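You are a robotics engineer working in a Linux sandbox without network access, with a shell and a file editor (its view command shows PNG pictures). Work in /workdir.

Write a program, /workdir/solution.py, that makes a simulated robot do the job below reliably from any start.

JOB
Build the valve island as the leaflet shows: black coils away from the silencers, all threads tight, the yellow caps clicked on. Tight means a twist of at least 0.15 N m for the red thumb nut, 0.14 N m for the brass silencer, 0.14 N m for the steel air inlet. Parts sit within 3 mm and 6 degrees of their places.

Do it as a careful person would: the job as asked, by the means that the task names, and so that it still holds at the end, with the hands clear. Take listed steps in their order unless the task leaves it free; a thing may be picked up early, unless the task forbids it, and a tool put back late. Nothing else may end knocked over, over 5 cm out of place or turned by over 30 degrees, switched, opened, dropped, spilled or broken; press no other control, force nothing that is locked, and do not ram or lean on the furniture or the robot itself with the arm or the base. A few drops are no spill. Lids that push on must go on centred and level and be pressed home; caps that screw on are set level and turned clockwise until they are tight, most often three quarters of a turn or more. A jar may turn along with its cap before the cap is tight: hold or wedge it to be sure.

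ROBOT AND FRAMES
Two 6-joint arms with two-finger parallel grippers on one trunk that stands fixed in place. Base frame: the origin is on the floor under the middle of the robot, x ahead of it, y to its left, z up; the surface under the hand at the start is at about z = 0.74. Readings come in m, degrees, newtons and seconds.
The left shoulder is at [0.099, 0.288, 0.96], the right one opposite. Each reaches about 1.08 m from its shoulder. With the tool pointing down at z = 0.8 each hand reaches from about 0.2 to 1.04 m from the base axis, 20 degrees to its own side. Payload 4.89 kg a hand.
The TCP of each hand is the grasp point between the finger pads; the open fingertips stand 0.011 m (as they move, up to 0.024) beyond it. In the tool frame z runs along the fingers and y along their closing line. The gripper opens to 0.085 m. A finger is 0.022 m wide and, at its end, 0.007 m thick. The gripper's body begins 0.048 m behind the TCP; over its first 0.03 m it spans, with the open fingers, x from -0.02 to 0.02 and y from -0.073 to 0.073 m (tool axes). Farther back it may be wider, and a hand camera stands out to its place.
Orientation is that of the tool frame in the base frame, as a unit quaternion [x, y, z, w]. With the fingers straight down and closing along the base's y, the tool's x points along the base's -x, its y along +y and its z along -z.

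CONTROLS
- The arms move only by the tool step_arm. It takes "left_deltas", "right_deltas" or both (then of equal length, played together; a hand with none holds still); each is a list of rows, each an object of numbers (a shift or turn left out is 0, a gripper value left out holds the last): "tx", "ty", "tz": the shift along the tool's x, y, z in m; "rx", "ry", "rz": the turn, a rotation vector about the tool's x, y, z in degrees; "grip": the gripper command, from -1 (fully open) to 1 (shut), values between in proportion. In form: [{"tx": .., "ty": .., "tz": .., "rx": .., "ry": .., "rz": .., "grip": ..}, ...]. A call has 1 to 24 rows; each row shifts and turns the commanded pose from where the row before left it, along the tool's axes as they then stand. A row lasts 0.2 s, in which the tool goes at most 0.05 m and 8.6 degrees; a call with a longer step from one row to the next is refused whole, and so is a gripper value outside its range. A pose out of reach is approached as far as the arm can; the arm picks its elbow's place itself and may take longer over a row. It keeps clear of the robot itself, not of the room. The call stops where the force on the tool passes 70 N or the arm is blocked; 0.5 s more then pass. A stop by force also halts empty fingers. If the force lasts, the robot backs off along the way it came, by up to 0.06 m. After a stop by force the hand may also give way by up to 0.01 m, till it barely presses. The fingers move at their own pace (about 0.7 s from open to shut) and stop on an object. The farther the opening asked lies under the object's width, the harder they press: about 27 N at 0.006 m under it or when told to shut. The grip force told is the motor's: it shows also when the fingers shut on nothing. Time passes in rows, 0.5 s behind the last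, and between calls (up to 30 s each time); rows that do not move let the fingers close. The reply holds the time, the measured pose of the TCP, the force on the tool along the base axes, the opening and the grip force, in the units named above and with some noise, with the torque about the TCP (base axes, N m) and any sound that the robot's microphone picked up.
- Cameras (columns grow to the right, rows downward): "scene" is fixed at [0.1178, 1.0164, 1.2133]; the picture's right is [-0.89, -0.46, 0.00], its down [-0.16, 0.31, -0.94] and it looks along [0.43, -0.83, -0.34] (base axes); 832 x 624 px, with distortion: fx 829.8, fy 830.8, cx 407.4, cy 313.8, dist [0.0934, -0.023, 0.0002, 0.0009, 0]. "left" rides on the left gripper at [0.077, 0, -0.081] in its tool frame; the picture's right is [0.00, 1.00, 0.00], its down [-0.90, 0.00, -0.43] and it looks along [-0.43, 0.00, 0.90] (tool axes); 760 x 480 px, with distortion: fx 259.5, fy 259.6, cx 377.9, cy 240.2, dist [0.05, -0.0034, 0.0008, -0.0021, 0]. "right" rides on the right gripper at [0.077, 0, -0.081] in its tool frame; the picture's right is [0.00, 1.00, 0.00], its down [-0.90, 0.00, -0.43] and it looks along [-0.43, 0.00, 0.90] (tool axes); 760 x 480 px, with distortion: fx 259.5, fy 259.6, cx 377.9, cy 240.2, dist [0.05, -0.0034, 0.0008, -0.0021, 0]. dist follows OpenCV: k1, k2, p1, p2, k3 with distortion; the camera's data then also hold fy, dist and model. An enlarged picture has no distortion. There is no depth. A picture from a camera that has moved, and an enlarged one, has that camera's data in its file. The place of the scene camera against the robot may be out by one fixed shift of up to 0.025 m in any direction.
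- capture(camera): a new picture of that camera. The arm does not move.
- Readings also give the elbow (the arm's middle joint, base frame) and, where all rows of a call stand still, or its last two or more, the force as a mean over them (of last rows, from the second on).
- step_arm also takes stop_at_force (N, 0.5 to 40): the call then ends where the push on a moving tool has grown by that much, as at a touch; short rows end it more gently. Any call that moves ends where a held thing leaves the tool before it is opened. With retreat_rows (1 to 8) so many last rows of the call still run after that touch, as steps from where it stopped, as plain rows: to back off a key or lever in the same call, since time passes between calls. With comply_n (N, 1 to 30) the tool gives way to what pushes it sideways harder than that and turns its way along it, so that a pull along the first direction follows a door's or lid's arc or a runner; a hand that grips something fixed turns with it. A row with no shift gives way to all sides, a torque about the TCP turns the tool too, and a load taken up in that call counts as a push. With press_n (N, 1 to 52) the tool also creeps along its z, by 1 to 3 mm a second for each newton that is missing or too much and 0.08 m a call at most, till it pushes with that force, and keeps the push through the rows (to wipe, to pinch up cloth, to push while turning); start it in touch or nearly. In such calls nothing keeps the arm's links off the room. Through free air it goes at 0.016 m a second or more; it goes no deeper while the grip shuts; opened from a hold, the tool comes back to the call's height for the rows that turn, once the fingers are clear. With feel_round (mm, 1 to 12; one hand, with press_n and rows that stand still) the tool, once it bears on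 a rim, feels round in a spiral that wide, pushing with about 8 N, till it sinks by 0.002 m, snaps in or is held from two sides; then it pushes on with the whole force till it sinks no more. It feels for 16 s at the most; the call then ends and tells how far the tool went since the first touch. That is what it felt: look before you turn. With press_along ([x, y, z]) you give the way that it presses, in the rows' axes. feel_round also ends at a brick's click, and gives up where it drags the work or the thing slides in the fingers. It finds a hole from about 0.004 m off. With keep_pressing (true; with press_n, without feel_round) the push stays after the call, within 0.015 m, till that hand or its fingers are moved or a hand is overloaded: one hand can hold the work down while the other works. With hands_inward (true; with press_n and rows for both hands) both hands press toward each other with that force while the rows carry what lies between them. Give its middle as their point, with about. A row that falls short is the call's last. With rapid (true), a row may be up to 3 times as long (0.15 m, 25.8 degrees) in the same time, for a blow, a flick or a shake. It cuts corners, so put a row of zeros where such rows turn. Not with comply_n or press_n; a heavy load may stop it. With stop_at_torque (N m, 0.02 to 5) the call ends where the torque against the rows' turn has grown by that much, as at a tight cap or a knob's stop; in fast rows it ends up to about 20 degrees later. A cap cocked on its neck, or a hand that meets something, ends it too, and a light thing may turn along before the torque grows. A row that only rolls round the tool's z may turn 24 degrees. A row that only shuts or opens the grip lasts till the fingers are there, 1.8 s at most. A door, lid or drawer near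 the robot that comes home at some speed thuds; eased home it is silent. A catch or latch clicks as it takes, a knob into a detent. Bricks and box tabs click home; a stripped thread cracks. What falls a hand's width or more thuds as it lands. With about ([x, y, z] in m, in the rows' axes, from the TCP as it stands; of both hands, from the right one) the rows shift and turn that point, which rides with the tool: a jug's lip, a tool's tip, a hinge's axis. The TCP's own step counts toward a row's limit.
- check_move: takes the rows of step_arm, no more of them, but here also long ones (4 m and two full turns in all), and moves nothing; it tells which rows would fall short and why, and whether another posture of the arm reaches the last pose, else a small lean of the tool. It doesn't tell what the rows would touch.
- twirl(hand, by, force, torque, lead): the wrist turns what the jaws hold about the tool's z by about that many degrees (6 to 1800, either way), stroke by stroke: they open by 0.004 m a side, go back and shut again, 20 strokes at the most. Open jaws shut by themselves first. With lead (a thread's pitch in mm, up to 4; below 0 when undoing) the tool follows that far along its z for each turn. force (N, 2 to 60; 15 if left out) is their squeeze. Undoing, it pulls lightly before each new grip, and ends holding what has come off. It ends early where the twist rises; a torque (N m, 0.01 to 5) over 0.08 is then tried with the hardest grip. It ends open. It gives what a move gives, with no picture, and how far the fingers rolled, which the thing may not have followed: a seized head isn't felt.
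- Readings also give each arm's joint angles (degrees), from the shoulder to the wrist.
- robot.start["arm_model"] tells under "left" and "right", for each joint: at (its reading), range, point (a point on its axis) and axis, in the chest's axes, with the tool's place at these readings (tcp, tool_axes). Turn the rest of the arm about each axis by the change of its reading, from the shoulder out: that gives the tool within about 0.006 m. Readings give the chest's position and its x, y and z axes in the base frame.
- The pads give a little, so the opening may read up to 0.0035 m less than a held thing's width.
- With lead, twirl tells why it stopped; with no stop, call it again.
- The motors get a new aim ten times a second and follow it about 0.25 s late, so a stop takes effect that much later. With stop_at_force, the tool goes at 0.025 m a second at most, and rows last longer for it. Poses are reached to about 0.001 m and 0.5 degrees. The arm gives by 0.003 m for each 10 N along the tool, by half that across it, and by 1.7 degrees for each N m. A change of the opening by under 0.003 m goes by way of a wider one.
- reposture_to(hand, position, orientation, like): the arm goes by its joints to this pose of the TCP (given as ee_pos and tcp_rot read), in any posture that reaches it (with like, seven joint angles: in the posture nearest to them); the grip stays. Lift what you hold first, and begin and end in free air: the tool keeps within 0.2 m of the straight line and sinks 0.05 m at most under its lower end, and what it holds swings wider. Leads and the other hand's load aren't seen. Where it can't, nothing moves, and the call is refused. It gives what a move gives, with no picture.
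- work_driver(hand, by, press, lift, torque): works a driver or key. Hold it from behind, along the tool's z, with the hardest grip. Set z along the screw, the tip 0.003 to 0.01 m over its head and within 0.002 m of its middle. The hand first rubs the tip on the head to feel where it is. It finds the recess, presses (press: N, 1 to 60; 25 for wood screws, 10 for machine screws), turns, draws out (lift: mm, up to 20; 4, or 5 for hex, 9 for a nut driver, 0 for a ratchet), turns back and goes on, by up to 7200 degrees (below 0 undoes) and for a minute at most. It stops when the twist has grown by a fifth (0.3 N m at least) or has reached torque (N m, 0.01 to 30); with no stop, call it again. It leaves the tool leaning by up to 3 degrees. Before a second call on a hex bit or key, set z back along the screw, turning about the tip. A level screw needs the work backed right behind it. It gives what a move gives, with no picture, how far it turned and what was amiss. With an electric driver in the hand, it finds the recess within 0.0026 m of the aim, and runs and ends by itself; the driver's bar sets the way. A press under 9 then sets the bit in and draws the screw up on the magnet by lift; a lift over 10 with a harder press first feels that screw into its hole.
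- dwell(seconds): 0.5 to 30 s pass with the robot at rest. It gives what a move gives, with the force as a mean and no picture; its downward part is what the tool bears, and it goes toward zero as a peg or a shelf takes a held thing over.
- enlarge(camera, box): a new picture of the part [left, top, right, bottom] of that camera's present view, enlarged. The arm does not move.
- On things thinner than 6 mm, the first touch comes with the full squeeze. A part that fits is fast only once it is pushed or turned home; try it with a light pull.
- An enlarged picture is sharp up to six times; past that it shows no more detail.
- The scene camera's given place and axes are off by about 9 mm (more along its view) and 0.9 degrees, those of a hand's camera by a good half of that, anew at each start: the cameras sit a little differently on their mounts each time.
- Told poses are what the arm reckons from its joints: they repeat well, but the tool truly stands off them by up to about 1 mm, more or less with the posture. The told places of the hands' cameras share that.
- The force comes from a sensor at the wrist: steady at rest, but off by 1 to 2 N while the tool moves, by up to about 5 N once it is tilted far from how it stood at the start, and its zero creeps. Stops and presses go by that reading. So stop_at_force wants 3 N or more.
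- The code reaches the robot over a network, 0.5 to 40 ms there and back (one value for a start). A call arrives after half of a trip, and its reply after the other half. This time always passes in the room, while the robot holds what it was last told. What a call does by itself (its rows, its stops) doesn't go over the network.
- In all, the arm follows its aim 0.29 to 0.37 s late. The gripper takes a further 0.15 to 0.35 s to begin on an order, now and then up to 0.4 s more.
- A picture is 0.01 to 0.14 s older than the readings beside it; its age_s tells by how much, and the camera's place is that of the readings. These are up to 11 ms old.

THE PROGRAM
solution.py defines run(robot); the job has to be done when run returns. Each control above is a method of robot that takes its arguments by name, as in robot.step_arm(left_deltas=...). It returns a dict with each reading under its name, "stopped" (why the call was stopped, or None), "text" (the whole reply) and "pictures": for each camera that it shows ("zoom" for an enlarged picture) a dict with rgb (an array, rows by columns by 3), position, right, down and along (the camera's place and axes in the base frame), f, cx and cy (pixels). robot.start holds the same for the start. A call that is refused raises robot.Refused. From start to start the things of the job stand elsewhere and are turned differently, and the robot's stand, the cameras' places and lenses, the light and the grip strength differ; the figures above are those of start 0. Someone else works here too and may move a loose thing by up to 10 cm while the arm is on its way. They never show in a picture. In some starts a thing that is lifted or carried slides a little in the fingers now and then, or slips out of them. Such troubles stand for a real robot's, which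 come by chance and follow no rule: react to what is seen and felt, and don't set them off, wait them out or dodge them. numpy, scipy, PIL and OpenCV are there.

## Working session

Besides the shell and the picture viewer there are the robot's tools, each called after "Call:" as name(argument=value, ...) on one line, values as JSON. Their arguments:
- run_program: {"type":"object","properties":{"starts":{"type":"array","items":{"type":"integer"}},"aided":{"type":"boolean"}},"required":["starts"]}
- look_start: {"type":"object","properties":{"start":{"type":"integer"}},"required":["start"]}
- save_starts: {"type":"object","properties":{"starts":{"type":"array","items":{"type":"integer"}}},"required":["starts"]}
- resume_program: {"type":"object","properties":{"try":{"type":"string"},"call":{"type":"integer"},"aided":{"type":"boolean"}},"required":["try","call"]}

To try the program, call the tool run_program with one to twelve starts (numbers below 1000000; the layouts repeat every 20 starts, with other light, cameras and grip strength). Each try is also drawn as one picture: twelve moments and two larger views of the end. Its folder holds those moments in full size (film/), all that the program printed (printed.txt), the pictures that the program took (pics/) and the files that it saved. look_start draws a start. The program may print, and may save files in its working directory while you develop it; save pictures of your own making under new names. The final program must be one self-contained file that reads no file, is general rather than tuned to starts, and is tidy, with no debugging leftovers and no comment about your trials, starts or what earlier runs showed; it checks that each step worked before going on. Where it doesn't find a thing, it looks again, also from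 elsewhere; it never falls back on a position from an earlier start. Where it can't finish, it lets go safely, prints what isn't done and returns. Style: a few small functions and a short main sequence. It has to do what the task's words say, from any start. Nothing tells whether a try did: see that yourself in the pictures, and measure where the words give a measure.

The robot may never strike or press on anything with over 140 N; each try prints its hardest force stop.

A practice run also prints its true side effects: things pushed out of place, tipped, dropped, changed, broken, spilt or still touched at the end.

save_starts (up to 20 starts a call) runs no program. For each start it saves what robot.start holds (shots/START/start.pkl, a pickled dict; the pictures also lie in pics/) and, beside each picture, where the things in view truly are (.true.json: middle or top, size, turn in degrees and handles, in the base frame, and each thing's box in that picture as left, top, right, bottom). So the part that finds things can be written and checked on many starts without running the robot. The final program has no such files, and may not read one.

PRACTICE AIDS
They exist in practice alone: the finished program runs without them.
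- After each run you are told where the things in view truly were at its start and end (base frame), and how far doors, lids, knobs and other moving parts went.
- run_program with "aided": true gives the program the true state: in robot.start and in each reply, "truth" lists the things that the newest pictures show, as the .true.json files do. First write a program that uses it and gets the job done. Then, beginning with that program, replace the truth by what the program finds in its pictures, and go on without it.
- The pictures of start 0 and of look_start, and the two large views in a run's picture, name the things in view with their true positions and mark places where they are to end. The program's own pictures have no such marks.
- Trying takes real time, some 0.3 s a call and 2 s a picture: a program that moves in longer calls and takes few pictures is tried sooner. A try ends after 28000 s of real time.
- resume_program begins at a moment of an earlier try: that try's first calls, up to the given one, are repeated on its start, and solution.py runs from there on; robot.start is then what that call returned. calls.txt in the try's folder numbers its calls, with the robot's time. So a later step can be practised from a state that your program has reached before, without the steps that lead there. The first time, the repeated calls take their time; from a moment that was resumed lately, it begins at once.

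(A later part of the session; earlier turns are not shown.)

```bash
cd /workdir; cat src/a_geometry.py src/b_parts.py
```

```text
"""Builds the valve island of the leaflet: fittings, gaskets, blocks, clamp bar, thumb nuts, signal caps.

Every thing is described by a few convex solids. The same description serves to find the thing in the
hand cameras' pictures, to fit its pose there, and to keep the gripper clear of it.
Poses are 4 x 4 matrices in metres; the shapes are written in millimetres.
"""
from dataclasses import dataclass, field
from functools import cached_property, lru_cache
from itertools import product

import cv2
import numpy as np
from numpy.linalg import inv, norm
from scipy.optimize import least_squares
from scipy.spatial import ConvexHull, cKDTree
from scipy.spatial.transform import Rotation

MM = 0.001
TABLE = 0.74
UP = np.array([0.0, 0.0, 1.0])


# ---------------------------------------------------------------- poses

def frame(position=(0, 0, 0), axes=None):
    pose = np.eye(4)
    pose[:3, 3] = position
    if axes is not None:
        pose[:3, :3] = axes
    return pose


def shift(x=0.0, y=0.0, z=0.0):
    return frame((x, y, z))


def spin(vector):
    """Turn by a rotation vector in radians."""
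    return frame(axes=cv2.Rodrigues(np.asarray(vector, float))[0])


def turn(x=0.0, y=0.0, z=0.0):
    """Turn by a rotation vector in degrees."""
    return spin(np.radians([x, y, z]))


def swing(old, new):
    """The smallest turn that takes one direction to another."""
    axis = np.cross(old, new)
    return spin(unit(axis) * np.arctan2(norm(axis), np.dot(old, new)))


def carry(pose, points):
    return np.asarray(points) @ pose[:3, :3].T + pose[:3, 3]


def unit(vectors):
    return vectors / (norm(vectors, axis=-1, keepdims=True) + 1e-12)


def heading(vector):
    return np.degrees(np.arctan2(vector[1], vector[0]))


def angle_between(first, second):
    return np.degrees(Rotation.from_matrix(first[:3, :3].T @ second[:3, :3]).magnitude())


def tilt(pose):
    return np.degrees(np.arccos(np.clip(pose[2, 2], -1, 1)))


def apart(first, second):
    return norm(first[:3, 3] - second[:3, 3])


# ---------------------------------------------------------------- shapes

class Solid:
    """The convex hull of some points, in one paint."""

    def __init__(self, points, paint):
        self.points, self.paint = np.asarray(points, float), paint
        self.hull = ConvexHull(self.points)
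        self.planes = np.unique(self.hull.equations.round(6), axis=0)
        self.middle = self.points.mean(0)
        self.radius = norm(self.points - self.middle, axis=1).max()

    def distance(self, points):
        """Negative inside; never more than the true distance."""
        return (points @ self.planes[:, :3].T + self.planes[:, 3]).max(1)

    def hides(self, eye, points):
        room = -(self.planes[:, :3] @ eye + self.planes[:, 3] + 0.2 * MM)
        rate = (points - eye) @ self.planes[:, :3].T + 1e-12
        enter = np.where(rate < 0, room / rate, 0).max(1)
        return enter < np.where(rate > 0, room / rate, 1).min(1).clip(max=1)

    @cached_property
    def edges(self):
        """Rows of point, direction, the two faces' normals and length, all along the edges."""
        normals, rows = self.hull.equations[:, :3], []
        for face, k in product(range(len(normals)), range(3)):
            other = self.hull.neighbors[face, k]
            if other > face and normals[face] @ normals[other] < 0.9999:
                a, b = self.points[np.delete(self.hull.simplices[face], k)]
                count = int(np.ceil(norm(b - a) / (2.5 * MM)))
                rows += [[*(a + (b - a) * (i + 0.5) / count), *unit(b - a), *normals[face], *normals[other],
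                          norm(b - a) / count] for i in range(count)]
        return np.array(rows)

    @cached_property
    def skin(self):
        """Rows of point and normal, strewn over the faces."""
        a, b, c = self.points[self.hull.simplices].transpose(1, 0, 2)
        areas = np.cumsum(norm(np.cross(b - a, c - a), axis=1) / 2)
        order = np.arange(int(areas[-1] / (3 * MM) ** 2) + 1) + 0.5
        face = np.searchsorted(areas, order / len(order) * areas[-1])
        u, v = np.sqrt(order * 0.7548777 % 1)[:, None], (order * 0.5698403 % 1)[:, None]
        points = a[face] * (1 - u) + b[face] * u * (1 - v) + c[face] * u * v
        return np.hstack([points, self.hull.equations[face, :3]])


def box(x, y, z, paint):
    return Solid(np.array(list(product(x, y, z))) * MM, paint)


def lathe(profile, paint, x=0, y=0):
    """A round solid from (radius, height) pairs."""
    ring = np.exp(2j * np.pi * np.arange(24) / 24) * 1.004
    return Solid(np.array([(x + r * p.real, y + r * p.imag, z) for r, z in profile for p in ring]) * MM, paint)


def disc(radius, x, y, z, paint=None):
    """A round mark or the mouth of a hole."""
    return lathe([(radius, z - 0.05), (radius, z + 0.05)], paint, x, y)


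class Model:
    """Solids that move as one."""

    def __init__(self, solids):
        self.solids = solids
        self.points = np.vstack([s.points for s in solids])
        self.middle = (self.points.min(0) + self.points.max(0)) / 2
        self.radius = norm(self.points - self.middle, axis=1).max()

    @cached_property
    def edges(self):
        return np.vstack([s.edges for s in self.solids])

    @cached_property
    def skin(self):
        return np.vstack([s.skin for s in self.solids])

    @cached_property
    def paints(self):
        return np.concatenate([[s.paint or ""] * len(s.skin) for s in self.solids])

    @cached_property
    def cloud(self):
        return np.vstack([self.edges[:, :3], self.skin[:, :3]])

    def moved(self, pose):
        return Model([Solid(carry(pose, s.points), s.paint) for s in self.solids])

    def seen(self, eye, points):
        rays, seen = unit(points - eye), np.ones(len(points), bool)
        for solid in self.solids:
            if solid.hull.volume > (2 * MM) ** 3:
                towards = solid.middle - eye
                near = np.flatnonzero(towards @ towards - (rays @ towards) ** 2 < solid.radius ** 2)
                seen[near] &= ~solid.hides(eye, points[near])
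        return seen

    def outline(self, pose, eye, most=900):
        """Points on the edges that show from eye, the direction across each, and the length each stands for."""
        eye = carry(inv(pose), eye)
        points, along, left, right, length = np.split(self.edges, [3, 6, 9, 12], axis=1)
        facing = ((eye - points) * left).sum(1) > 0, ((eye - points) * right).sum(1) > 0
        crease = (left * right).sum(1) < 0.75
        keep = np.flatnonzero((facing[0] != facing[1]) | (facing[0] & crease))
        keep = keep[::len(keep) // most + 1]
        keep = keep[self.seen(eye, points[keep])]
        across = np.cross(along[keep], unit(eye - points[keep]))
        return carry(pose, points[keep]), unit(across) @ pose[:3, :3].T, length[keep, 0] * norm(across, axis=1)

    def faces(self, pose, eye, most=250):
        """Points on the painted faces that show from eye, their paints, and how squarely they show."""
        eye = carry(inv(pose), eye)
        facing = (unit(eye - self.skin[:, :3]) * self.skin[:, 3:]).sum(1)
        keep = np.flatnonzero((facing > 0.1) & (self.paints != ""))
        keep = keep[::len(keep) // most + 1]
        keep = keep[self.seen(eye, self.skin[keep, :3])]
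        return carry(pose, self.skin[keep, :3]), self.paints[keep], facing[keep]


# ---------------------------------------------------------------- the things of the job

@dataclass(eq=False)
class Kind:
    """A sort of thing. Its own frame has z up and the origin under its middle."""
    name: str
    solids: list
    paint: str                  # the colour that gives it away
    rests: tuple = ()           # turns into the ways it can lie, besides upright
    repeat: int = 360           # it looks the same after this turn about its z; 0 if it is round
    flips: bool = False         # top and bottom are alike
    holds: tuple = ()           # grips from above, best first: turn of the jaws, width, y and z of the fingertips
    core: float = 0             # height of the point that a slanting grip must cover
    entry: float = 0            # how far above its place it first meets its pins

    def __post_init__(self):
        self.model = Model(self.solids)

    def resting(self, rest):
        """The pose in which it lies that way, with its middle over the origin."""
        middle = carry(rest, self.model.middle)
        return shift(-middle[0], -middle[1], -carry(rest, self.model.points)[:, 2].min()) @ rest


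@dataclass(eq=False)
class Thing:
    kind: Kind
    pose: np.ndarray
    score: float = 0.0

    @property
    def middle(self):
        return carry(self.pose, self.kind.model.middle)

    @property
    def cloud(self):
        return carry(self.pose, self.kind.model.cloud)


STATIONS = (-72, -36, 0, 36, 72)
STUDS, STUD_ROW = (-110, 110), -12
NIPPLES, NIPPLE_ROW = (-70, 0, 70), -74
COIL_PIN = 24
RIBS = (-100, -50, 0, 50, 100)
ON_A_SIDE = (turn(y=90), turn(y=-90), turn(y=180))
ROLLED = (turn(x=90), turn(x=180))


def block(name, paint, repeat, *solids):
    foot = [box((-9.7, 9.7), (-35.7, 35.7), (0, 12.6), "metal"), *[disc(3.2, 0, y, 0) for y in (-22, 22)]]
    return Kind(name, [*solids, *foot], paint, ON_A_SIDE, repeat, core=15, entry=9,
                holds=((90, 72, 0, 12), (90, 72, 0, 19), (0, 20, 0, 23), (0, 20, 12, 23), (0, 20, -12, 23)))


def body(start, end, paint):
    return box((-9.7, 9.7), (start, end), (12.6, 29.7), paint)


def valve(name, paint):
    return block(name, paint, 360, body(-35.6, 11.8, paint), body(11.8, 35.6, "grey"),
                 disc(3.45, 0, -29, 31), lathe([(4, 29.7), (4, 37), (2.8, 39)], "metal", 0, COIL_PIN))


def all_round(width, *heights):
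    return tuple((yaw, width, 0, z) for z in heights for yaw in range(0, 180, 15))


PORTS = Model([disc(3.35, x, y, 28) for x in STATIONS for y in (-11, 0, 11)])
MANIFOLD = Kind("manifold", [
    box((-123.5, 123.5), (-91.5, 43.5), (0, 28), "metal"), *PORTS.solids,
    *[lathe([(2.4, 28), (2.4, 40.8), (1.5, 42)], None, x, y) for x in STATIONS for y in (-22, 22)],
    *[lathe([(2.7, 28), (3, 68), (3, 88), (2, 89.5)], None, x, STUD_ROW) for x in STUDS],
    *[lathe([(4.75, 28), (4.75, 35), (4, 37)], "brass", x, NIPPLE_ROW) for x in NIPPLES],
    *[box((x - 4, x + 4), (-99, -92), (9, 19), None) for x in STATIONS]], "metal")
GASKET_MAT = Kind("gasket mat", [box((-110, 110), (-125, 125), (0, 8), "grey"),
                                 *[box((-86, -24), (y - 6, y + 6), (8, 17), None) for y in RIBS]], "grey")
PEG_MAT = Kind("peg mat", [
    box((-130, 130), (-115, 115), (0, 8), "grey"),
    *[lathe([(2.4, 8), (2.4, 13.5), (1.5, 15)], None, x, y) for x in (-60, 0, 60) for y in (-35, 25, 85)]], "grey")
LEAFLET = Kind("leaflet", [Solid(np.array([(x, y, z) for x, z in ((0, 0), (144, 260), (170, 0))
                                           for y in (-210, 210)]) * MM, "paper")], "paper")
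# Each fixture with the solids that it is known by, and the middle of the area where it may stand.
FIXTURES = ((GASKET_MAT, [GASKET_MAT.solids[0], *[box((-91, -19), (y - 10, y + 10), (17, 22), "green") for y in RIBS]],
             (0.7, 0.3, TABLE)),
            (PEG_MAT, PEG_MAT.solids, (0.7, -0.28, TABLE)),
            (LEAFLET, [box((0, 6), (-210, 210), (0, 0.5), "paper")], (0.9, 0.05, TABLE)))

GASKET = Kind("gasket", [box((-9.9, 9.9), (-35.9, 35.9), (0.2, 4.8), "green"),
                         *[disc(3.2, 0, y, z) for y in (-22, -11, 0, 11, 22) for z in (0.2, 4.8)]], "green", (), 180, True,
              core=4, entry=14, holds=tuple((0, 20, y, 0.5) for y in (0, 9, -9, 18, -18)))
RED_VALVE, BLUE_VALVE = valve("red valve", "red"), valve("blue valve", "blue")
BLANK = block("blanking block", "grey", 180, body(-35.6, 35.6, "grey"))
BAR = Kind("clamp bar", [box((-6.85, 6.85), (-119.8, 119.8), (0.15, 11.85), "teal"),
                         *[disc(3.6, 0, y, z) for y in STUDS for z in (0.15, 11.85)]], "teal", (), 180, True,
           core=7, entry=26.5, holds=tuple((0, 14, y, z) for z in (2, 6) for y in (18, -18, 0, 36, -36)))
SILENCER = Kind("silencer", [lathe([(11, 11.2), (8, 31)], "brass"), lathe([(12.2, 0), (12.2, 11.2)], "brass"),
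                             disc(5, 0, 0, 0)], "brass", ROLLED, 0, core=8, entry=9, holds=all_round(24, 2, 5))
INLET = Kind("air inlet", [lathe([(8.5, 24.9), (8.5, 28.7)], "blue"), lathe([(12.1, 0), (12.1, 11.4)], "metal"),
                           lathe([(9, 11.4), (9, 24.9)], "metal"), disc(3.9, 0, 0, 28.7), disc(5, 0, 0, 0)],
             "blue", ROLLED, 0, core=8, entry=9, holds=all_round(24, 2, 5))
NUT = Kind("thumb nut", [lathe([(11.7, 4), (11.7, 12.9)], "red"), lathe([(7, 0), (7, 4)], "red"),
                         disc(3.3, 0, 0, 12.9), disc(3.3, 0, 0, 0)],
           "red", (turn(x=25), turn(x=50), *ROLLED), 0, core=9, entry=14.5, holds=all_round(24, 3, 7.5))
CAP = Kind("signal cap", [lathe([(8.9, 0), (8.9, 19.7), (5, 21.8)], "yellow"), lathe([(5, 21.8), (4.2, 25)], "yellow"),
                          disc(4.2, 0, 0, 0)], "yellow", ROLLED, 0, core=11, entry=9, holds=all_round(18, 5, 10))
TELLTALES = {"green": [GASKET], "teal": [BAR], "red": [RED_VALVE, NUT], "blue": [BLUE_VALVE, INLET],
             "yellow": [SILENCER, CAP], "grey": [BLANK], "pale": [BLANK]}

# The leaflet's steps: each part with its place on the manifold.
JOB = [(kind, shift(x * MM, y * MM, z * MM) @ turn(z=90 * (kind is BAR))) for kind, x, y, z in (
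    *[(kind, x, NIPPLE_ROW, 28) for kind, x in zip((SILENCER, INLET, SILENCER), NIPPLES)],
    *[(GASKET, x, 0, 28) for x in STATIONS],
    *[(kind, x, 0, 33) for kind, x in zip((BLUE_VALVE, RED_VALVE, BLANK, BLUE_VALVE, RED_VALVE), STATIONS)],
    (BAR, 0, STUD_ROW, 63),
    *[(NUT, x, STUD_ROW, 75) for x in STUDS],
    *[(CAP, x, COIL_PIN, 63) for x in STATIONS if x])]


# ---------------------------------------------------------------- the gripper

WIDE_OPEN = 0.085
DOWN = turn(y=180)


def fingertip(opening):
    """How far the fingertips stand beyond the TCP at this opening."""
    return np.sqrt(0.0575 ** 2 - (opening / 2 - 0.0057) ** 2) - 0.033


@lru_cache(maxsize=None)
def fingers(opening_mm):
    """Fingers, links and palm in the tool frame."""
    gap, tip = opening_mm / 2, fingertip(opening_mm * MM) / MM
    outlines = [(11, [(gap, tip), (gap + 7.5, tip), (gap + 7.5, tip - 38), (gap, tip - 38)]),
                (11, [(gap, tip - 6), (gap + 12, tip - 6), (gap + 14, tip - 9), (gap + 14, tip - 38), (gap, tip - 38)]),
                (14, [(gap, tip - 33), (gap + 14, tip - 33), (gap + 33, tip - 38), (gap + 33, tip - 50),
                      (66, -58), (66, -88), (10, -80)]),
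                (20, [(gap, tip - 52), (gap + 12, tip - 52), (22, -80), (6, -80)]),
                (20, [(0, -48), (24, -48), (42, -75), (42, -92), (0, -92)])]
    return Model([Solid(np.array([(x, side * y, z) for x in (-half, half) for y, z in outline]) * MM, None)
                  for half, outline in outlines for side in (-1, 1)])


WRIST = Model([lathe([(38, -90), (45, -180), (62, -200), (62, -300)], None),
               box((30, 100), (-15, 15), (-118, -72), None), box((-55, -30), (-20, 20), (-116, -74), None)])


@lru_cache(maxsize=None)
def hand_cloud(opening_mm):
    jaws = fingers(opening_mm)
    return np.vstack([jaws.edges[:, :3], jaws.skin[::3, :3], WRIST.cloud[::12]])
```

```bash
cd /workdir; cat src/c_vision.py src/d_hand.py
```

```text
# ---------------------------------------------------------------- pictures

TABLE_BLUE = np.array([0.822, 1.0, 1.195])
FREE = np.array([0.02, 0.02, 0.01, 0.3, 0.3, 0.3])      # how far a fit may shift (m) and turn (rad) a thing
RESTING = np.array([0.02, 0.02, 0.002, 0.1, 0.1, 0.3])
FLAT = np.array([0.02, 0.02, 1e-5, 1e-5, 1e-5, 0.3])


def ramp(values, low, high):
    return np.clip((values - low) / (high - low), 0, 1)


def paint_match(rgb, paint):
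    """From 0 to 1: how well white-balanced colours agree with a paint."""
    mean = rgb.mean(-1) + 4
    red, blue = (rgb[..., 0] - rgb[..., 1]) / mean, (rgb[..., 2] - rgb[..., 1]) / mean
    if paint == "red":
        return ramp(red + blue, 0.1, 0.3) * ramp(red, 0.1, 0.25)
    if paint == "blue":
        return ramp(0.524 * red + 0.476 * blue, 0.035, 0.075) * ramp(blue - red, 0.15, 0.3)
    if paint in ("green", "teal"):
        greener = ramp(blue / np.minimum(red, -0.01), 0.35, 0.55)
        return ramp(-red, 0.22, 0.36) * ramp(-blue, -0.1, 0) * (greener if paint == "green" else 1 - greener)
    if paint in ("yellow", "brass"):
        browner = ramp(-red / np.minimum(blue, -0.01), 0.3, 0.5)
        warm = ramp(-blue, 0.15, 0.35) * ramp(red, -0.1, 0) * ramp(red + blue, 0.3, 0.1)
        return warm * (0.6 + 0.4 * (browner if paint == "brass" else 1 - browner))
    tint = ramp(abs(red + blue), 0.16, 0.08)
    if paint == "paper":
        return tint * ramp(red - blue, 0.02, 0.08)
    return tint * ramp(abs(blue - red), *((0.6, 0.45) if paint == "metal" else (0.25, 0.13)))


class View:
    """A picture with its pinhole camera; clear marks the pixels that are not covered by the gripper."""

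    def __init__(self, rgb, clear, pose, focal, centre):
        self.rgb, self.clear, self.pose, self.focal, self.centre = rgb, clear, pose, focal, np.array(centre)

    @property
    def eye(self):
        return self.pose[:3, 3]

    def project(self, points):
        seen = (points - self.eye) @ self.pose[:3, :3]
        return seen[..., :2] / np.maximum(seen[..., 2:], 1e-3) * self.focal + self.centre

    def cast(self, pixels, height):
        """Where the rays of these pixels reach that height."""
        flat = (np.asarray(pixels, float) - self.centre) / self.focal
        rays = flat @ self.pose[:3, :2].T + self.pose[:3, 2]
        return self.eye + rays * (height - self.eye[2]) / rays[..., 2:]

    def pixel_size(self, point):
        return (point - self.eye) @ self.pose[:3, 2] / self.focal

    def sample(self, image, points):
        pixels = self.project(points).astype(np.float32).reshape(len(points), -1, 2)
        return cv2.remap(image, pixels, None, cv2.INTER_LINEAR).reshape(points.shape[:-1] + image.shape[2:])

    def shows(self, points):
        return self.sample(self.clear, points) == 255

    def share(self, thing):
        """How much of the thing is in view."""
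        return self.shows(carry(thing.pose, thing.kind.model.edges[::7, :3])).mean()

    def colours(self, points):
        return self.sample(self.rgb, points)

    def cover(self, mask, solids, pose, value, margin):
        """Draws the solids' silhouettes into the mask, wider by the margin (pixels)."""
        for solid in solids:
            outline = cv2.convexHull(self.project(carry(pose, solid.points)).clip(-9999, 9999).astype(np.int32))
            cv2.fillConvexPoly(mask, outline, value)
            cv2.polylines(mask, [outline], True, value, 2 * margin + 1)

    def outline(self, model, pose, most=900):
        """The model's outline; edges that fall on one line of the picture share their weight."""
        points, across, length = model.outline(pose, self.eye, most)
        flat = self.project(points) * self.pixel_size(points.mean(0))
        ways = unit(self.project(points + across * MM) - self.project(points))
        gaps = flat[:, None] - flat
        close = np.exp(-((gaps * ways).sum(2) / (0.8 * MM)) ** 2 - (gaps ** 2).sum(2) / (5 * MM) ** 2)
        return points, across, length / (close @ length + 2 * MM)

    def edge_offsets(self, points, across, reach):
        """For each point, how far across lies the likeliest edge, and how plain it is (0 to 1)."""
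        pixel = self.pixel_size(points.mean(0))
        steps = np.arange(-int(reach / pixel) - 3, int(reach / pixel) + 4) * pixel
        colours = self.colours(points[:, None] + across[:, None] * steps[:, None])
        slope = norm(colours[:, 2:] - colours[:, :-2], axis=2) / (colours.mean((1, 2))[:, None] + 30)
        before, here, after, steps = slope[:, :-2], slope[:, 1:-1], slope[:, 2:], steps[2:-2]
        plain = here ** 2 / (here ** 2 + 0.08 ** 2) * (here >= before) * (here > after)
        best = (plain * here ** 0.3 * np.exp(-(steps / max(reach, pixel)) ** 2)).argmax(1)
        before, here, after, plain = (a[np.arange(len(best)), best] for a in (before, here, after, plain))
        between = 0.5 * (after - before) / np.maximum(2 * here - before - after, 1e-6)
        return steps[best] + between.clip(-0.5, 0.5) * pixel, plain


def refine(model, pose, views, freedom=FREE, reach=0.004, axes=np.eye(3)):
    """Moves the pose till the model's edges lie on those in the views. Freedom is along and about the axes."""
    moved = np.zeros(6)
    for reach in np.geomspace(reach, 0.0006, 8):
        middle, rows, offsets, weights = carry(pose, model.middle), [], [], []
        for view in views:
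            points, across, length = model.outline(pose, view.eye)
            offset, plain = view.edge_offsets(points, across, reach)
            rows.append(np.hstack([across @ axes, np.cross(points - middle, across) @ axes]))
            offsets.append(offset)
            weights.append(plain * view.shows(points) * length / 0.01 / (view.pixel_size(middle) + reach / 4) ** 2)
        rows, offsets, weights, step = np.vstack(rows), np.hstack(offsets), np.hstack(weights), np.zeros(6)
        for _ in range(4):
            weighted = rows.T * weights / (1 + ((offsets - rows @ step) / (reach / 2)) ** 2) ** 2
            step = np.linalg.solve(weighted @ rows + np.diag(freedom ** -2), weighted @ offsets - moved / freedom ** 2)
        moved += step
        pose = frame(middle + axes @ step[:3]) @ spin(axes @ step[3:]) @ frame(-middle) @ pose
    return pose


def agreement(model, pose, view):
    """From 0 to 1: how well edges and colours bear the pose out; and the share of the model that is in view."""
    points, across, length = view.outline(model, pose)
    shown = length * view.shows(points)
    if shown.sum() < 0.15 * length.sum():
        return 0.0, 0.0
    slack = max(0.7 * MM, view.pixel_size(points.mean(0)))
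    offset, plain = view.edge_offsets(points, across, slack)
    edges = np.average(plain * np.exp(-0.5 * (offset / slack) ** 2), weights=shown)
    points, paints, facing = model.faces(pose, view.eye)
    colours, facing = view.colours(points), facing * view.shows(points) + 1e-6
    matches = [np.average(paint_match(colours[paints == p], p), weights=facing[paints == p]) for p in set(paints)]
    return edges * np.mean(matches), shown.sum() / length.sum()


def score(model, pose, views):
    values, shares = np.transpose([agreement(model, pose, view) for view in views])
    return values @ shares / max(shares.sum(), 0.7)


class TopView(View):
    """Views redrawn as seen straight down from eye, true at one height; where they overlap, the first wins."""

    def __init__(self, views, eye, middle, half, pixel):
        size, focal = int(2 * half / pixel), (eye[2] - middle[2]) / pixel
        centre = size / 2 + (eye - middle)[:2] * (1, -1) / pixel
        super().__init__(np.zeros((size, size, 3), np.float32), np.zeros((size, size), np.uint8),
                         frame(eye, np.diag([1.0, -1.0, -1.0])), focal, centre)
        ground = self.cast(np.dstack(np.meshgrid(np.arange(size), np.arange(size))), middle[2])
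        self.pixel, self.maps = pixel, {}
        source = np.zeros((size, size), np.uint8)
        for number, view in enumerate(views, 1):
            new = view.shows(ground) & (source == 0)
            smooth = cv2.GaussianBlur(view.rgb, (0, 0), 0.4 * pixel / view.pixel_size(middle).clip(0.1 * MM))
            self.rgb[new], source[new] = view.sample(smooth, ground)[new], number
        self.clear[(source > 0) & (cv2.morphologyEx(source, cv2.MORPH_GRADIENT, np.ones((3, 3))) == 0)] = 255

    def map(self, key):
        """For a paint, where it is; for a number, where edges cross that eighth of a half turn."""
        if key not in self.maps:
            if isinstance(key, str):
                found = paint_match(self.rgb, key)
            else:
                c, s = np.float32([np.cos(key * np.pi / 8), np.sin(key * np.pi / 8)])
                dx, dy = cv2.Sobel(self.rgb, -1, 1, 0), cv2.Sobel(self.rgb, -1, 0, 1)
                slope = (norm(c * dx + s * dy, axis=2) - norm(c * dy - s * dx, axis=2)).clip(0)
                found = cv2.GaussianBlur(slope / (slope + 0.5 * self.rgb.mean(2) + 15) * (self.clear > 0), (0, 0), 0.9)
            self.maps[key] = found.astype(np.float32) * (self.clear > 0)
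        return self.maps[key]

    def tally(self, keys, points, weights, reach):
        """The weighted mean of the points' maps, for every shift of the points by up to reach pixels."""
        total = np.zeros((2 * reach + 1, 2 * reach + 1), np.float32)
        corners = self.project(points).round().astype(int).clip(reach, len(self.clear) - reach - 1) - reach
        for key, (u, v), weight in zip(keys, corners, np.float32(weights / weights.sum())):
            total += weight * self.map(key)[v:v + len(total), u:u + len(total)]
        return total

    def best_shift(self, model, pose, reach):
        """The pose slid by up to reach to where it agrees best, and a measure of that."""
        reach = int(reach / self.pixel)
        points, across, length = self.outline(model, pose, 130 if model.radius < 0.1 else 500)
        ways = self.project(points + across * MM) - self.project(points)
        eighths = np.round(np.arctan2(ways[:, 1], ways[:, 0]) / np.pi * 8).astype(int) % 8
        total = self.tally(eighths.tolist(), points, length, reach)
        points, paints, facing = model.faces(pose, self.eye, 50 if model.radius < 0.1 else 200)
        share = {paint: facing[paints == paint].sum() for paint in set(paints)}
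        total *= self.tally(paints.tolist(), points, facing / [share[paint] for paint in paints], reach) ** 2
        v, u = np.unravel_index(total.argmax(), total.shape)
        return total[v, u], shift((u - reach) * self.pixel, (reach - v) * self.pixel) @ pose


def search(kind, spot, reach, views, yaws=(-180, 180)):
    """The best match for a thing of this kind that lies within reach of the spot, on the spot's level."""
    fixed = not kind.holds
    pixel = np.clip(kind.model.radius / 30, MM, 2 * MM)
    level = spot + UP * kind.solids[0].points[:, 2].max()
    eye = spot + 30 * UP if fixed and len(views) > 1 else views[0].eye
    top = TopView(views, eye, level, reach + kind.model.radius * 1.2 + 0.01, pixel)
    guesses = []
    for rest in (np.eye(4), *kind.rests):
        span = kind.repeat if tilt(rest) % 180 < 1 else 360
        turns = np.arange(yaws[0], min(yaws[1], yaws[0] + span + 0.1), np.degrees(3.5 * pixel / kind.model.radius))
        guesses.append(max((top.best_shift(kind.model, frame(spot) @ turn(z=yaw) @ kind.resting(rest), reach)
                            for yaw in turns), key=lambda guess: guess[0]))
    best = max(guess[0] for guess in guesses)
    things = [fitted(Thing(kind, pose), views, FLAT if fixed else RESTING, 4 * pixel)
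              for measure, pose in guesses if measure >= 0.6 * best]
    return max(things, key=likelihood)


def likelihood(thing):
    """Things seldom stand on their heads."""
    return thing.score * (0.75 if tilt(thing.pose) > 135 else 1)


def fitted(thing, views, freedom, reach=0.004, axes=np.eye(3)):
    views = [view for view in views if view.share(thing) > 0.2] or views
    pose = refine(thing.kind.model, thing.pose, views, freedom, reach, axes)
    return Thing(thing.kind, pose, score(thing.kind.model, pose, views))


def blobs(view, paint, free):
    """The middle pixels of the patches in this paint, largest first."""
    pixel = (view.eye[2] - TABLE) / view.focal
    match, least = paint_match(view.rgb, paint), 0.008 if paint in ("grey", "pale") else 0.002
    if paint == "pale":
        light, side = cv2.GaussianBlur(view.rgb[..., 1], (0, 0), 1.5), int(0.04 / pixel)
        match *= cv2.morphologyEx(light, cv2.MORPH_TOPHAT, np.ones((side, side))) > 0.12 * light
    patches = cv2.morphologyEx((match > 0.45) * free, cv2.MORPH_OPEN, np.ones((int(least / pixel) + 1,) * 2))
    _, _, stats, middles = cv2.connectedComponentsWithStats(patches)
    areas = stats[1:, cv2.CC_STAT_AREA] * pixel ** 2
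    return [middles[i + 1] for i in np.argsort(-areas) if areas[i] > 5e-5 + 4 * least ** 2]


# ---------------------------------------------------------------- an arm

class Setback(Exception):
    """A step did not work out."""


def camera_pose(picture):
    axes = np.column_stack([picture["right"], picture["down"], picture["along"]])
    return frame(picture["position"], Rotation.from_matrix(axes).as_matrix())


def white_balance(rgb):
    """The gains that give the table, the bluest large surface in view, its known tint."""
    colours = cv2.blur(rgb, (5, 5))[::4, ::4].reshape(-1, 3) + 1.0
    colours = colours[colours.sum(1) > 120]
    blueness = colours[:, 2] / colours[:, 0]
    table = colours[blueness > np.percentile(blueness, 65)]
    return np.float32(TABLE_BLUE / np.median(table / table[:, 1:2], 0))


def row(step):
    values = [*step[:3, 3], *Rotation.from_matrix(step[:3, :3]).as_rotvec(degrees=True)]
    return dict(zip(("tx", "ty", "tz", "rx", "ry", "rz"), map(float, values)))


class Hand:
    """One arm with its gripper and its camera."""

    def __init__(self, robot, side):
        self.robot, self.side, self.reading = robot, side, robot.start
        self.outward = 1 if side == "left" else -1
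        self.base = np.add(robot.start["chest position"], robot.start["arm_model"][side]["point"][0])
        self.lens = robot.start["pictures"][side]
        self.gains = white_balance(self.lens["rgb"])
        self.mount = self.told_mount = inv(self.pose) @ camera_pose(self.lens)
        self.load = None            # the thing in the jaws, with its pose in the tool frame

    @property
    def pose(self):
        return frame(self.told("ee_pos"), Rotation.from_quat(self.told("tcp_rot")).as_matrix())

    @property
    def cloud(self):
        """Points on the hand and on its load, in the tool frame."""
        points = hand_cloud(round(self.told("opening") / MM))
        return np.vstack([points, self.load.cloud]) if self.load else points

    def told(self, name):
        return self.reading[f"{self.side}_{name}"]

    def wrist(self, pose):
        """Whether the arm can take this pose, and the angle of its last joint there."""
        along = pose[:3, 2]
        centre = pose[:3, 3] - 0.2425 * along - self.base
        azimuth = np.arctan2(centre[1], centre[0]) + self.outward * np.arcsin(0.134 / max(norm(centre[:2]), 0.2))
        across = np.array([-np.sin(azimuth), np.cos(azimuth), 0])
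        link = unit(np.cross(along, across))
        joint = centre - 0.1 * link
        roll = np.degrees(np.arctan2(link @ pose[:3, 1], -link @ pose[:3, 0]))
        stretch = norm(joint - across * (joint @ across))
        return (0.22 < stretch < 0.815 and abs(along @ across) < 0.87 and abs(roll) < 168
                and joint[2] + self.base[2] > TABLE + 0.16 and pose[1, 3] * self.outward > -0.25), roll

    def reaches(self, pose):
        return self.wrist(pose)[0]

    def drawn_in(self, pose):
        """The pose, moved towards the shoulder till the arm reaches it."""
        inward = unit((self.base - pose[:3, 3]) * (1, 1, 0))
        poses = [frame(inward * step) @ pose for step in np.arange(0, 0.2, 0.005)]
        return next(filter(self.reaches, poses), pose)

    def path(self, start, goal, stride=0.045):
        """Poses along a straight line, turning the way that the last joint has room for."""
        lean = Rotation.from_matrix(swing(start[:3, 2], goal[:3, 2])[:3, :3]).as_rotvec()
        twist = heading((inv(spin(lean) @ start) @ goal)[:, 0])
        twist += 360 * round((self.wrist(goal)[1] - self.wrist(start)[1] - twist) / 360)
        count = int(max(apart(start, goal) / stride, np.hypot(twist, np.degrees(norm(lean))) / 8)) + 1
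        return [frame(start[:3, 3] + (goal - start)[:3, 3] * t, (spin(lean * t) @ start @ turn(z=twist * t))[:3, :3])
                for t in np.linspace(0, 1, count + 1)]

    def play(self, rows, **options):
        """Runs the rows; tells why they were stopped, if they were."""
        for first in range(0, len(rows), 24):
            self.reading = self.robot.step_arm(**{f"{self.side}_deltas": rows[first:first + 24]}, **options)
            if self.reading["stopped"]:
                break
        return self.reading["stopped"]

    def move(self, goal, stride=0.045, settle=0, **options):
        poses = self.path(self.pose, goal, stride)
        return self.play([row(inv(a) @ b) for a, b in zip(poses, poses[1:])] + [{}] * settle, **options)

    def go(self, goal, exact=False):
        """Moves through free air; exact also takes out what is left of the error."""
        for _ in range(1 + 2 * exact):
            stopped = self.move(goal, settle=2 * exact)
            if stopped or apart(self.pose, goal) > 0.008:
                raise Setback(f"the {self.side} arm fell short: {stopped}")
            if apart(self.pose, goal) < 0.0003 and angle_between(self.pose, goal) < 0.25:
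                break

    def travel(self, goal, heights):
        """Goes up, across and down, by the lowest way that is clear, and comes to rest."""
        start, cloud = self.pose, self.cloud
        for rise, by_robot in product(np.arange(0, 0.25, 0.025), (False, True)):
            height = max(start[2, 3], goal[2, 3]) + rise
            stops = [self.drawn_in(shift(z=height - end[2, 3]) @ end) for end in (start, goal)]
            stops[1:1] = [shift(min(0.55 - stop[0, 3], 0)) @ stop for stop in stops] * by_robot
            poses = [pose for a, b in zip(stops, stops[1:]) for pose in self.path(a, b, 0.02)]
            if all(self.reaches(pose) and heights.clear(carry(pose, cloud), 15, 0.015) for pose in poses):
                for stop in stops:
                    if apart(stop, self.pose) > 0.004 and apart(stop, goal) > 0.004 or angle_between(stop, self.pose) > 2:
                        self.go(stop)
                return self.go(goal, exact=True)
        raise Setback(f"no clear way for the {self.side} arm")

    def jaws(self, opening):
        self.play([{"grip": float(np.clip(1 - 2 * opening / WIDE_OPEN, -1, 1))}])

    def look(self, points=None, box=(188, 50, 568, 290)):
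        """An enlarged picture of the points, or else of the box."""
        if points is not None:
            lens = View(None, None, self.pose @ self.mount, self.lens["f"], (self.lens["cx"], self.lens["cy"]))
            pixels, size = lens.project(points), np.array(self.lens["rgb"].shape[1::-1])
            box = [*(pixels.min(0) - 20).clip(0, size - 80), *(pixels.max(0) + 20).clip(80, size)]
        picture = self.robot.enlarge(camera=self.side, box=[int(edge) for edge in box])["pictures"]["zoom"]
        tool = frame(self.told("ee_pos"), (camera_pose(picture) @ inv(self.told_mount))[:3, :3])
        view = View(cv2.GaussianBlur(picture["rgb"] * self.gains, (0, 0), 0.8),
                    np.full(picture["rgb"].shape[:2], 255, np.uint8),
                    tool @ self.mount, picture["f"], (picture["cx"], picture["cy"]))
        view.tool = tool
        view.cover(view.clear, fingers(round(self.told("opening") / MM)).solids, tool, 0, int(view.focal / 100) + 1)
        return view
```

```bash
cd /workdir; cat src/e_bench.py src/f_survey.py; cat dev.py hook.py exp1.py t4.py
```

```text
# ---------------------------------------------------------------- what is on the table

PLAIN = 0.35                    # the least score at which a thing counts as seen


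class Heights:
    """The height of whatever stands on each square millimetre of the table."""
    CORNER, SIZE = np.array([0.1, -0.9]), (1200, 1800)

    def __init__(self, things):
        points = np.vstack([thing.cloud for thing in things])
        tops = np.full(self.SIZE, TABLE, np.float32)
        np.maximum.at(tops, self.cells(points), points[:, 2])
        self.maps = {0: cv2.morphologyEx(tops, cv2.MORPH_CLOSE, np.ones((5, 5)))}

    def cells(self, points):
        return tuple(((points[:, :2] - self.CORNER) / MM).round().astype(int).clip(0, np.subtract(self.SIZE, 1)).T)

    def under(self, points, margin=0):
        """The greatest height within margin (mm) of each point."""
        if margin not in self.maps:
            shape = cv2.MORPH_ELLIPSE if margin < 6 else cv2.MORPH_RECT
            self.maps[margin] = cv2.dilate(self.maps[0], cv2.getStructuringElement(shape, (2 * margin + 1,) * 2))
        return self.maps[margin][self.cells(points)]

    def clear(self, points, margin, above=0.0):
        return (points[:, 2] > self.under(points, margin) + above).all()


class Bench:
    """What is known of the table: fixtures, the manifold with the parts on it, and the loose parts."""

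    def __init__(self):
        self.fixtures, self.manifold, self.mounted, self.loose = [], None, [], []

    @property
    def island(self):
        return [self.manifold] + [Thing(kind, self.manifold.pose @ place) for kind, place in self.mounted]

    def heights(self, without=None):
        return Heights([thing for thing in self.fixtures + self.island + self.loose if thing is not without])

    def find_fixtures(self, views):
        for kind, marks, spot in FIXTURES:
            found = search(Kind(kind.name, marks, kind.paint), np.array(spot), 0.2, nearest_first(views, spot), (-12, 13))
            self.fixtures.append(Thing(kind, found.pose, found.score))

    def unexplained(self, view, paint):
        """The pixels where a part in this paint could be that is not known yet."""
        free, mats = view.clear.copy(), self.fixtures[:2]
        floors = {"grey": [], "pale": mats}.get(paint, mats + [self.manifold])
        for thing in self.fixtures[0 if paint in ("grey", "pale") else 2:] + self.island + self.loose:
            margin = (0.015 if thing.kind is LEAFLET else 0.004) / max(view.pixel_size(thing.pose[:3, 3]), 0.2 * MM)
            view.cover(free, thing.kind.solids[thing in floors:], thing.pose, 0, int(margin))
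        return free

    def update(self, views):
        """Checks the loose parts that the views show, and finds those that are new there."""
        for number, thing in enumerate(self.loose):
            if max(view.share(thing) for view in views) > 0.8:
                self.loose[number] = fitted(thing, nearest_first(views, thing.middle)[:2], RESTING)
        self.loose = [thing for thing in self.loose if thing.score > PLAIN]
        floor, table_middle = Heights(self.fixtures + self.island), np.mean([mat.middle[1] for mat in self.fixtures[:2]])
        for (paint, kinds), view in product(TELLTALES.items(), views):
            for pixel in blobs(view, paint, self.unexplained(view, paint)):
                spot = view.cast(pixel, TABLE + 0.018)
                if abs(spot[1] - table_middle) < 0.58 and 0.25 < spot[0] < 1.15:
                    self.admit(max((identify(kind, spot, views, floor) for kind in kinds), key=likelihood))

    def admit(self, new):
        """Of things that claim one spot, the likeliest is kept."""
        rivals = [thing for thing in self.loose if norm(thing.middle - new.middle) < 0.012]
        if new.score > PLAIN and all(likelihood(new) > likelihood(thing) for thing in rivals):
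            self.loose = [thing for thing in self.loose if thing not in rivals] + [new]


def identify(kind, spot, views, floor):
    """The best match near the spot for a thing of this kind that rests on the floor there."""
    views, reach, thing = nearest_first(views, spot)[:2], kind.model.radius * 0.6 + 0.015, None
    for _ in range(2):
        level = np.median(floor.under(spot + np.mgrid[-3:4, -3:4, :1].reshape(3, -1).T * MM))
        if not thing or abs(level - spot[2]) > 0.003:
            found = search(kind, np.r_[spot[:2], level], reach, views)
            thing = max(found, thing or found, key=likelihood)
            spot, reach = np.r_[thing.middle[:2], level], 0.015
    return thing


def nearest_first(views, spot):
    """The views in the order of how well they show the spot and what is round it."""
    ring = spot + np.array(list(product((-0.04, 0, 0.04), (-0.04, 0, 0.04), (0.0, 0.03))))
    return sorted(views, key=lambda view: norm(view.eye - spot) - view.shows(ring).mean())


# ---------------------------------------------------------------- looking round

def facing(position, yaw=0.0, pitch=0.0):
    """A tool pose with the fingers down; at yaw 0 the camera is on the robot's side."""
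    return frame(position) @ turn(z=yaw) @ DOWN @ turn(y=pitch)


def park(hand):
    hand.go(hand.drawn_in(shift(z=max(1.0 - hand.pose[2, 3], 0)) @ hand.pose))
    hand.go(facing((0.42, 0.6 * hand.outward, 1.06)))


def overview(hand, offset=0.0):
    """Pictures of this hand's half of the table, from well above everything on it."""
    views = []
    for x, y in ((0.5, 0.5), (0.78, 0.5), (0.76, 0.17), (0.5, 0.17)):
        hand.move(hand.drawn_in(facing((x - offset, (y - offset) * hand.outward, 1.08))), settle=2)
        views.append(hand.look())
    park(hand)
    return views


def sight_manifold(view, pose, reach):
    """The manifold as this view alone has it, however the camera may sit on its mount."""
    yaw, loosely = heading(pose[:, 0]), FREE * (1, 1, 2, 0.07, 0.07, 1)
    found = search(MANIFOLD, carry(pose, MANIFOLD.model.middle * (1, 1, 0)), reach, [view], (yaw - 4, yaw + 5))
    return max((fitted(Thing(MANIFOLD, frame(unit(view.eye - found.middle) * nearer) @ found.pose), [view], loosely, 0.006)
                for nearer in (-0.012, 0, 0.012)), key=lambda thing: thing.score)


def calibrate(hand, pose, wide_views):
    """Finds how the camera really sits on the hand, from views of the manifold's ports; gives the manifold's pose."""
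    ports, sightings = np.array([port.middle for port in PORTS.solids]), []
    above = carry(pose, (0, -0.015, 0.16)) + (0.0, 0, 0)
    straight = heading(above - hand.base)
    for turned, pitch, aside in ((0, 0, 0), (-90, 0, 0), (-155, -20, 0), (0, 0, 0.08), (90, 0, 0), (0, 22, 0)):
        tool = facing(above, straight + turned, pitch) @ shift(np.sin(np.radians(pitch)) * 0.15, aside)
        hand.go(hand.drawn_in(tool), exact=True)
        view = hand.look(carry(pose, MANIFOLD.solids[0].points))
        seen = sight_manifold(view, pose, 0.03)
        if seen.score > 0.55:
            exact = refine(PORTS, seen.pose, [view], FREE * (1, 1, 1, 0.02, 0.02, 1), 0.001)
            sightings.append((view, carry(inv(view.pose) @ exact, ports)))
        print(hand.side, round(seen.score, 2))
    if len(sightings) < 4:
        raise Setback("the manifold is not where it seemed to be")

    def unpack(x):
        return hand.told_mount @ frame(x[:3]) @ spin(x[3:6]), pose @ frame(x[6:9]) @ spin((0, 0, x[9]))

    def misfit(x):
        mount, manifold = unpack(x)
        pairs = [(carry(inv(view.tool @ mount) @ manifold, ports), seen) for view, seen in sightings]
        errors = [(a[:, :2] * b[:, 2:] / a[:, 2:] - b[:, :2]).ravel() / 0.0002 for a, b in pairs]
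        return np.concatenate([*errors, x[3:6] / 0.01, (manifold[2:3, 3] - TABLE) / 0.0002])

    result = least_squares(misfit, np.zeros(10), loss="soft_l1", x_scale=0.01)
    hand.mount, pose = unpack(result.x)
    print(hand.side, np.std(result.fun) * 0.2, result.x[:3] * 1e3, np.degrees(result.x[3:6]), pose[:3, 3], heading(pose[:, 0]))
    for view in wide_views:
        view.pose = view.tool @ hand.mount
    return pose
import pickle, glob, json, numpy as np, cv2
from scipy.spatial.transform import Rotation as Rot
np.set_printoptions(precision=4, suppress=True, linewidth=170)
RUNS={int(d.split('start')[1]):d for d in glob.glob('/workdir/runs/00[67]_start*')}
def load(s,name): return pickle.load(open(f'{RUNS[s]}/{name}.pkl','rb'))
def truth(s):
    T={}
    for c in ['scene','right','left']:
        for t in json.load(open(f'/workdir/shots/{s%20}/pics/000_{c}.true.json'))['things']:
            T[(t['name'],tuple(t['centre']))]=t
    return list(T.values())
def grid(ims,cols):
    H=max(i.shape[0] for i in ims);W=max(i.shape[1] for i in ims)
    ims=[np.pad(i,((0,H-i.shape[0]+2),(0,W-i.shape[1]+2),(0,0))) for i in ims]
    while len(ims)%cols: ims.append(np.zeros_like(ims[0]))
    return np.vstack([np.hstack(ims[i:i+cols]) for i in range(0,len(ims),cols)])
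def show(ims,cols,name='t'): cv2.imwrite(f'/workdir/view/{name}.png',grid([np.clip(i,0,255).astype(np.uint8) for i in ims],cols)[:,:,::-1])

def overlay(view, items, centre=None, half=None, size=300):
    """items: (model,pose); crop around centre"""
    im=np.clip(view.rgb,0,255).astype(np.uint8); k=1; o=np.zeros(2)
    if centre is not None:
        c=view.project(np.array(centre)); h=half/view.pixel_size(np.array(centre)); k=size/(2*h); o=c-h
        im=cv2.warpAffine(im,np.array([[k,0,-k*o[0]],[0,k,-k*o[1]]]),(size,size),flags=cv2.INTER_CUBIC)
    im=np.ascontiguousarray(im)
    for m,T in items:
        P,_,_=m.outline(T,view.eye,3000)
        for (u,v),s in zip((view.project(P)-o)*k,view.shows(P)):
            if 0<=u<im.shape[1]-1 and 0<=v<im.shape[0]-1: im[int(round(v)):int(round(v))+1+(size>250),int(round(u)):int(round(u))+1+(size>250)]=(0,255,0) if s else (255,0,255)
    return im

def overviews(s,sides=('left','right')):
    from t1 import mk
    cal=pickle.load(open('/workdir/calibs.pkl','rb')); out=[]
    for side in sides:
        for i in range(4):
            v=mk(load(s,f'o_{side}{i}')); v.pose=v.told@cal[s,side][0]; out.append(v)
    return out,cal[s,'left'][1]

def lv(run,n,mount=None):
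    from core import View
    d=pickle.load(open(f'{rd(run)}/v{n:03d}.pkl','rb'))
    v=View(cv2.imdecode(d['jpg'],1).astype(np.float32),cv2.imdecode(d['clear'],0),d['pose'] if mount is None else d['tool']@mount,d['focal'],d['centre']); v.tool=d['tool']; v.d=d
    return v
def rd(run):
    if isinstance(run,tuple): return f'/workdir/runs/{run[0]:03d}_start{run[1]}'
    return glob.glob(f'/workdir/runs/{run:03d}_start*')[0]


import pickle as _pk, time as _time
np.set_printoptions(precision=4, suppress=True, linewidth=170)
_look, _n = Hand.look, [0]
def _saving(self, *a, **k):
    v = _look(self, *a, **k); v.n = _n[0]; _n[0] += 1
    _pk.dump(dict(jpg=cv2.imencode('.png', v.rgb.clip(0,255).round().astype(np.uint8))[1], clear=cv2.imencode('.png', v.clear)[1], pose=v.pose, focal=v.focal, centre=v.centre, tool=v.tool, side=self.side, mount=self.mount, opening=self.told('opening'), clock=self.reading['clock']), open(f'v{v.n:03d}.pkl', 'wb'))
    return v
Hand.look = _saving

def run(robot):
    L, R = Hand(robot, 'left'), Hand(robot, 'right')
    L.mount = _pk.load(open('/workdir/runs/010_start5/v010.pkl', 'rb'))['mount']; R.mount = _pk.load(open('/workdir/runs/010_start5/v040.pkl', 'rb'))['mount']
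    park(R); park(L)
    out = {}
    for hand, spots in ((L, dict(gasket=(0.665, 0.42, 0.76), blank=(0.561, 0.401, 0.755), blue=(0.506, 0.381, 0.755))),
                        (R, dict(nut=(0.581, -0.382, 0.745), cap=(0.632, -0.298, 0.76), sil=(0.793, -0.081, 0.755), inlet=(0.854, -0.28, 0.76), bar=(0.485, -0.25, 0.748), side=(0.69, 0.03, 0.755)))):
        for name, p in spots.items():
            p = np.array(p); out[name] = (p, [])
            half = 0.04 if name in ('gasket', 'blank', 'blue', 'lying', 'side') else 0.012
            for yaw in (0, -70, 70, 140):
                tool = facing(p + (0, 0, 0.012), heading(p - hand.base) + yaw, 0) @ shift(0.08, 0, -0.1)
                if not hand.reaches(tool) or tool[0, 3] > 0.86: continue
                hand.go(tool, exact=True)
                out[name][1].append(hand.look(p + np.array(list(product((-half, half), (-half, half), (-0.015, 0.02))))).n)
        park(hand)
    _pk.dump(out, open('out.pkl', 'wb')); print(hand.reading['clock'])
from t1 import *
import sys
NAMES={'gasket':'gasket','red valve':'red blow','blue valve':'blue vac','blanking block':'blanking','clamp bar':'bar','signal cap':'cap'}
ims=[]
for s in (map(int,sys.argv[1:]) if len(sys.argv)>1 else sorted(RUNS)):
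    t0=time.time(); vs,man=overviews(s)
    b=Bench(); b.manifold=Thing(MANIFOLD,man); b.find_fixtures(vs); t1=time.time(); b.update(vs)
    T=truth(s); g=np.mean([t['centre'] for t in T if 'gasket' in t['name']],0)
    print(s,f'{t1-t0:.1f} {time.time()-t1:.1f}s',len(b.loose),' '.join(f'{((f.pose[:2,3]-g[:2])*1e3).round()} {heading(f.pose[:,0]):.1f} {f.score:.2f}' for f in b.fixtures))
    o=''
    for k in dict.fromkeys(k for ks in TELLTALES.values() for k in ks):
        o+=' '+k.name.split()[-1][:5]+':'
        L=[t for t in b.loose if t.kind is k]
        for t in L:
            tt=[x for x in T if NAMES.get(k.name,'?') in x['name']]
            e=min([norm(t.middle-x['centre']) for x in tt],default=0)*1e3
            o+=f' {t.score*100:.0f}'+(f'/e{e:.0f}' if e>3 else '')+(f'/t{tilt(t.pose):.0f}' if tilt(t.pose)>6 else '')
        o+=' MISSING'*([k2 for k2,_ in JOB].count(k)-len(L))
    print('   ',o)
    pickle.dump([(t.kind.name,t.pose,t.score) for t in b.loose+b.fixtures],open(f'view/found{s}.pkl','wb'))
    for t in b.loose:
        if (t.score<0.45 or tilt(t.pose)>8):
            v=nearest_first(vs,t.middle)[0]; im=overlay(v,[(t.kind.model,t.pose)],t.middle,min(t.kind.model.radius*1.2,0.13),190); cv2.putText(im,f'{s} {t.kind.name[:6]} {t.score:.2f} t{tilt(t.pose):.0f}',(2,12),0,0.45,(255,255,255)); ims.append(im)
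show(ims[:64],8)
```

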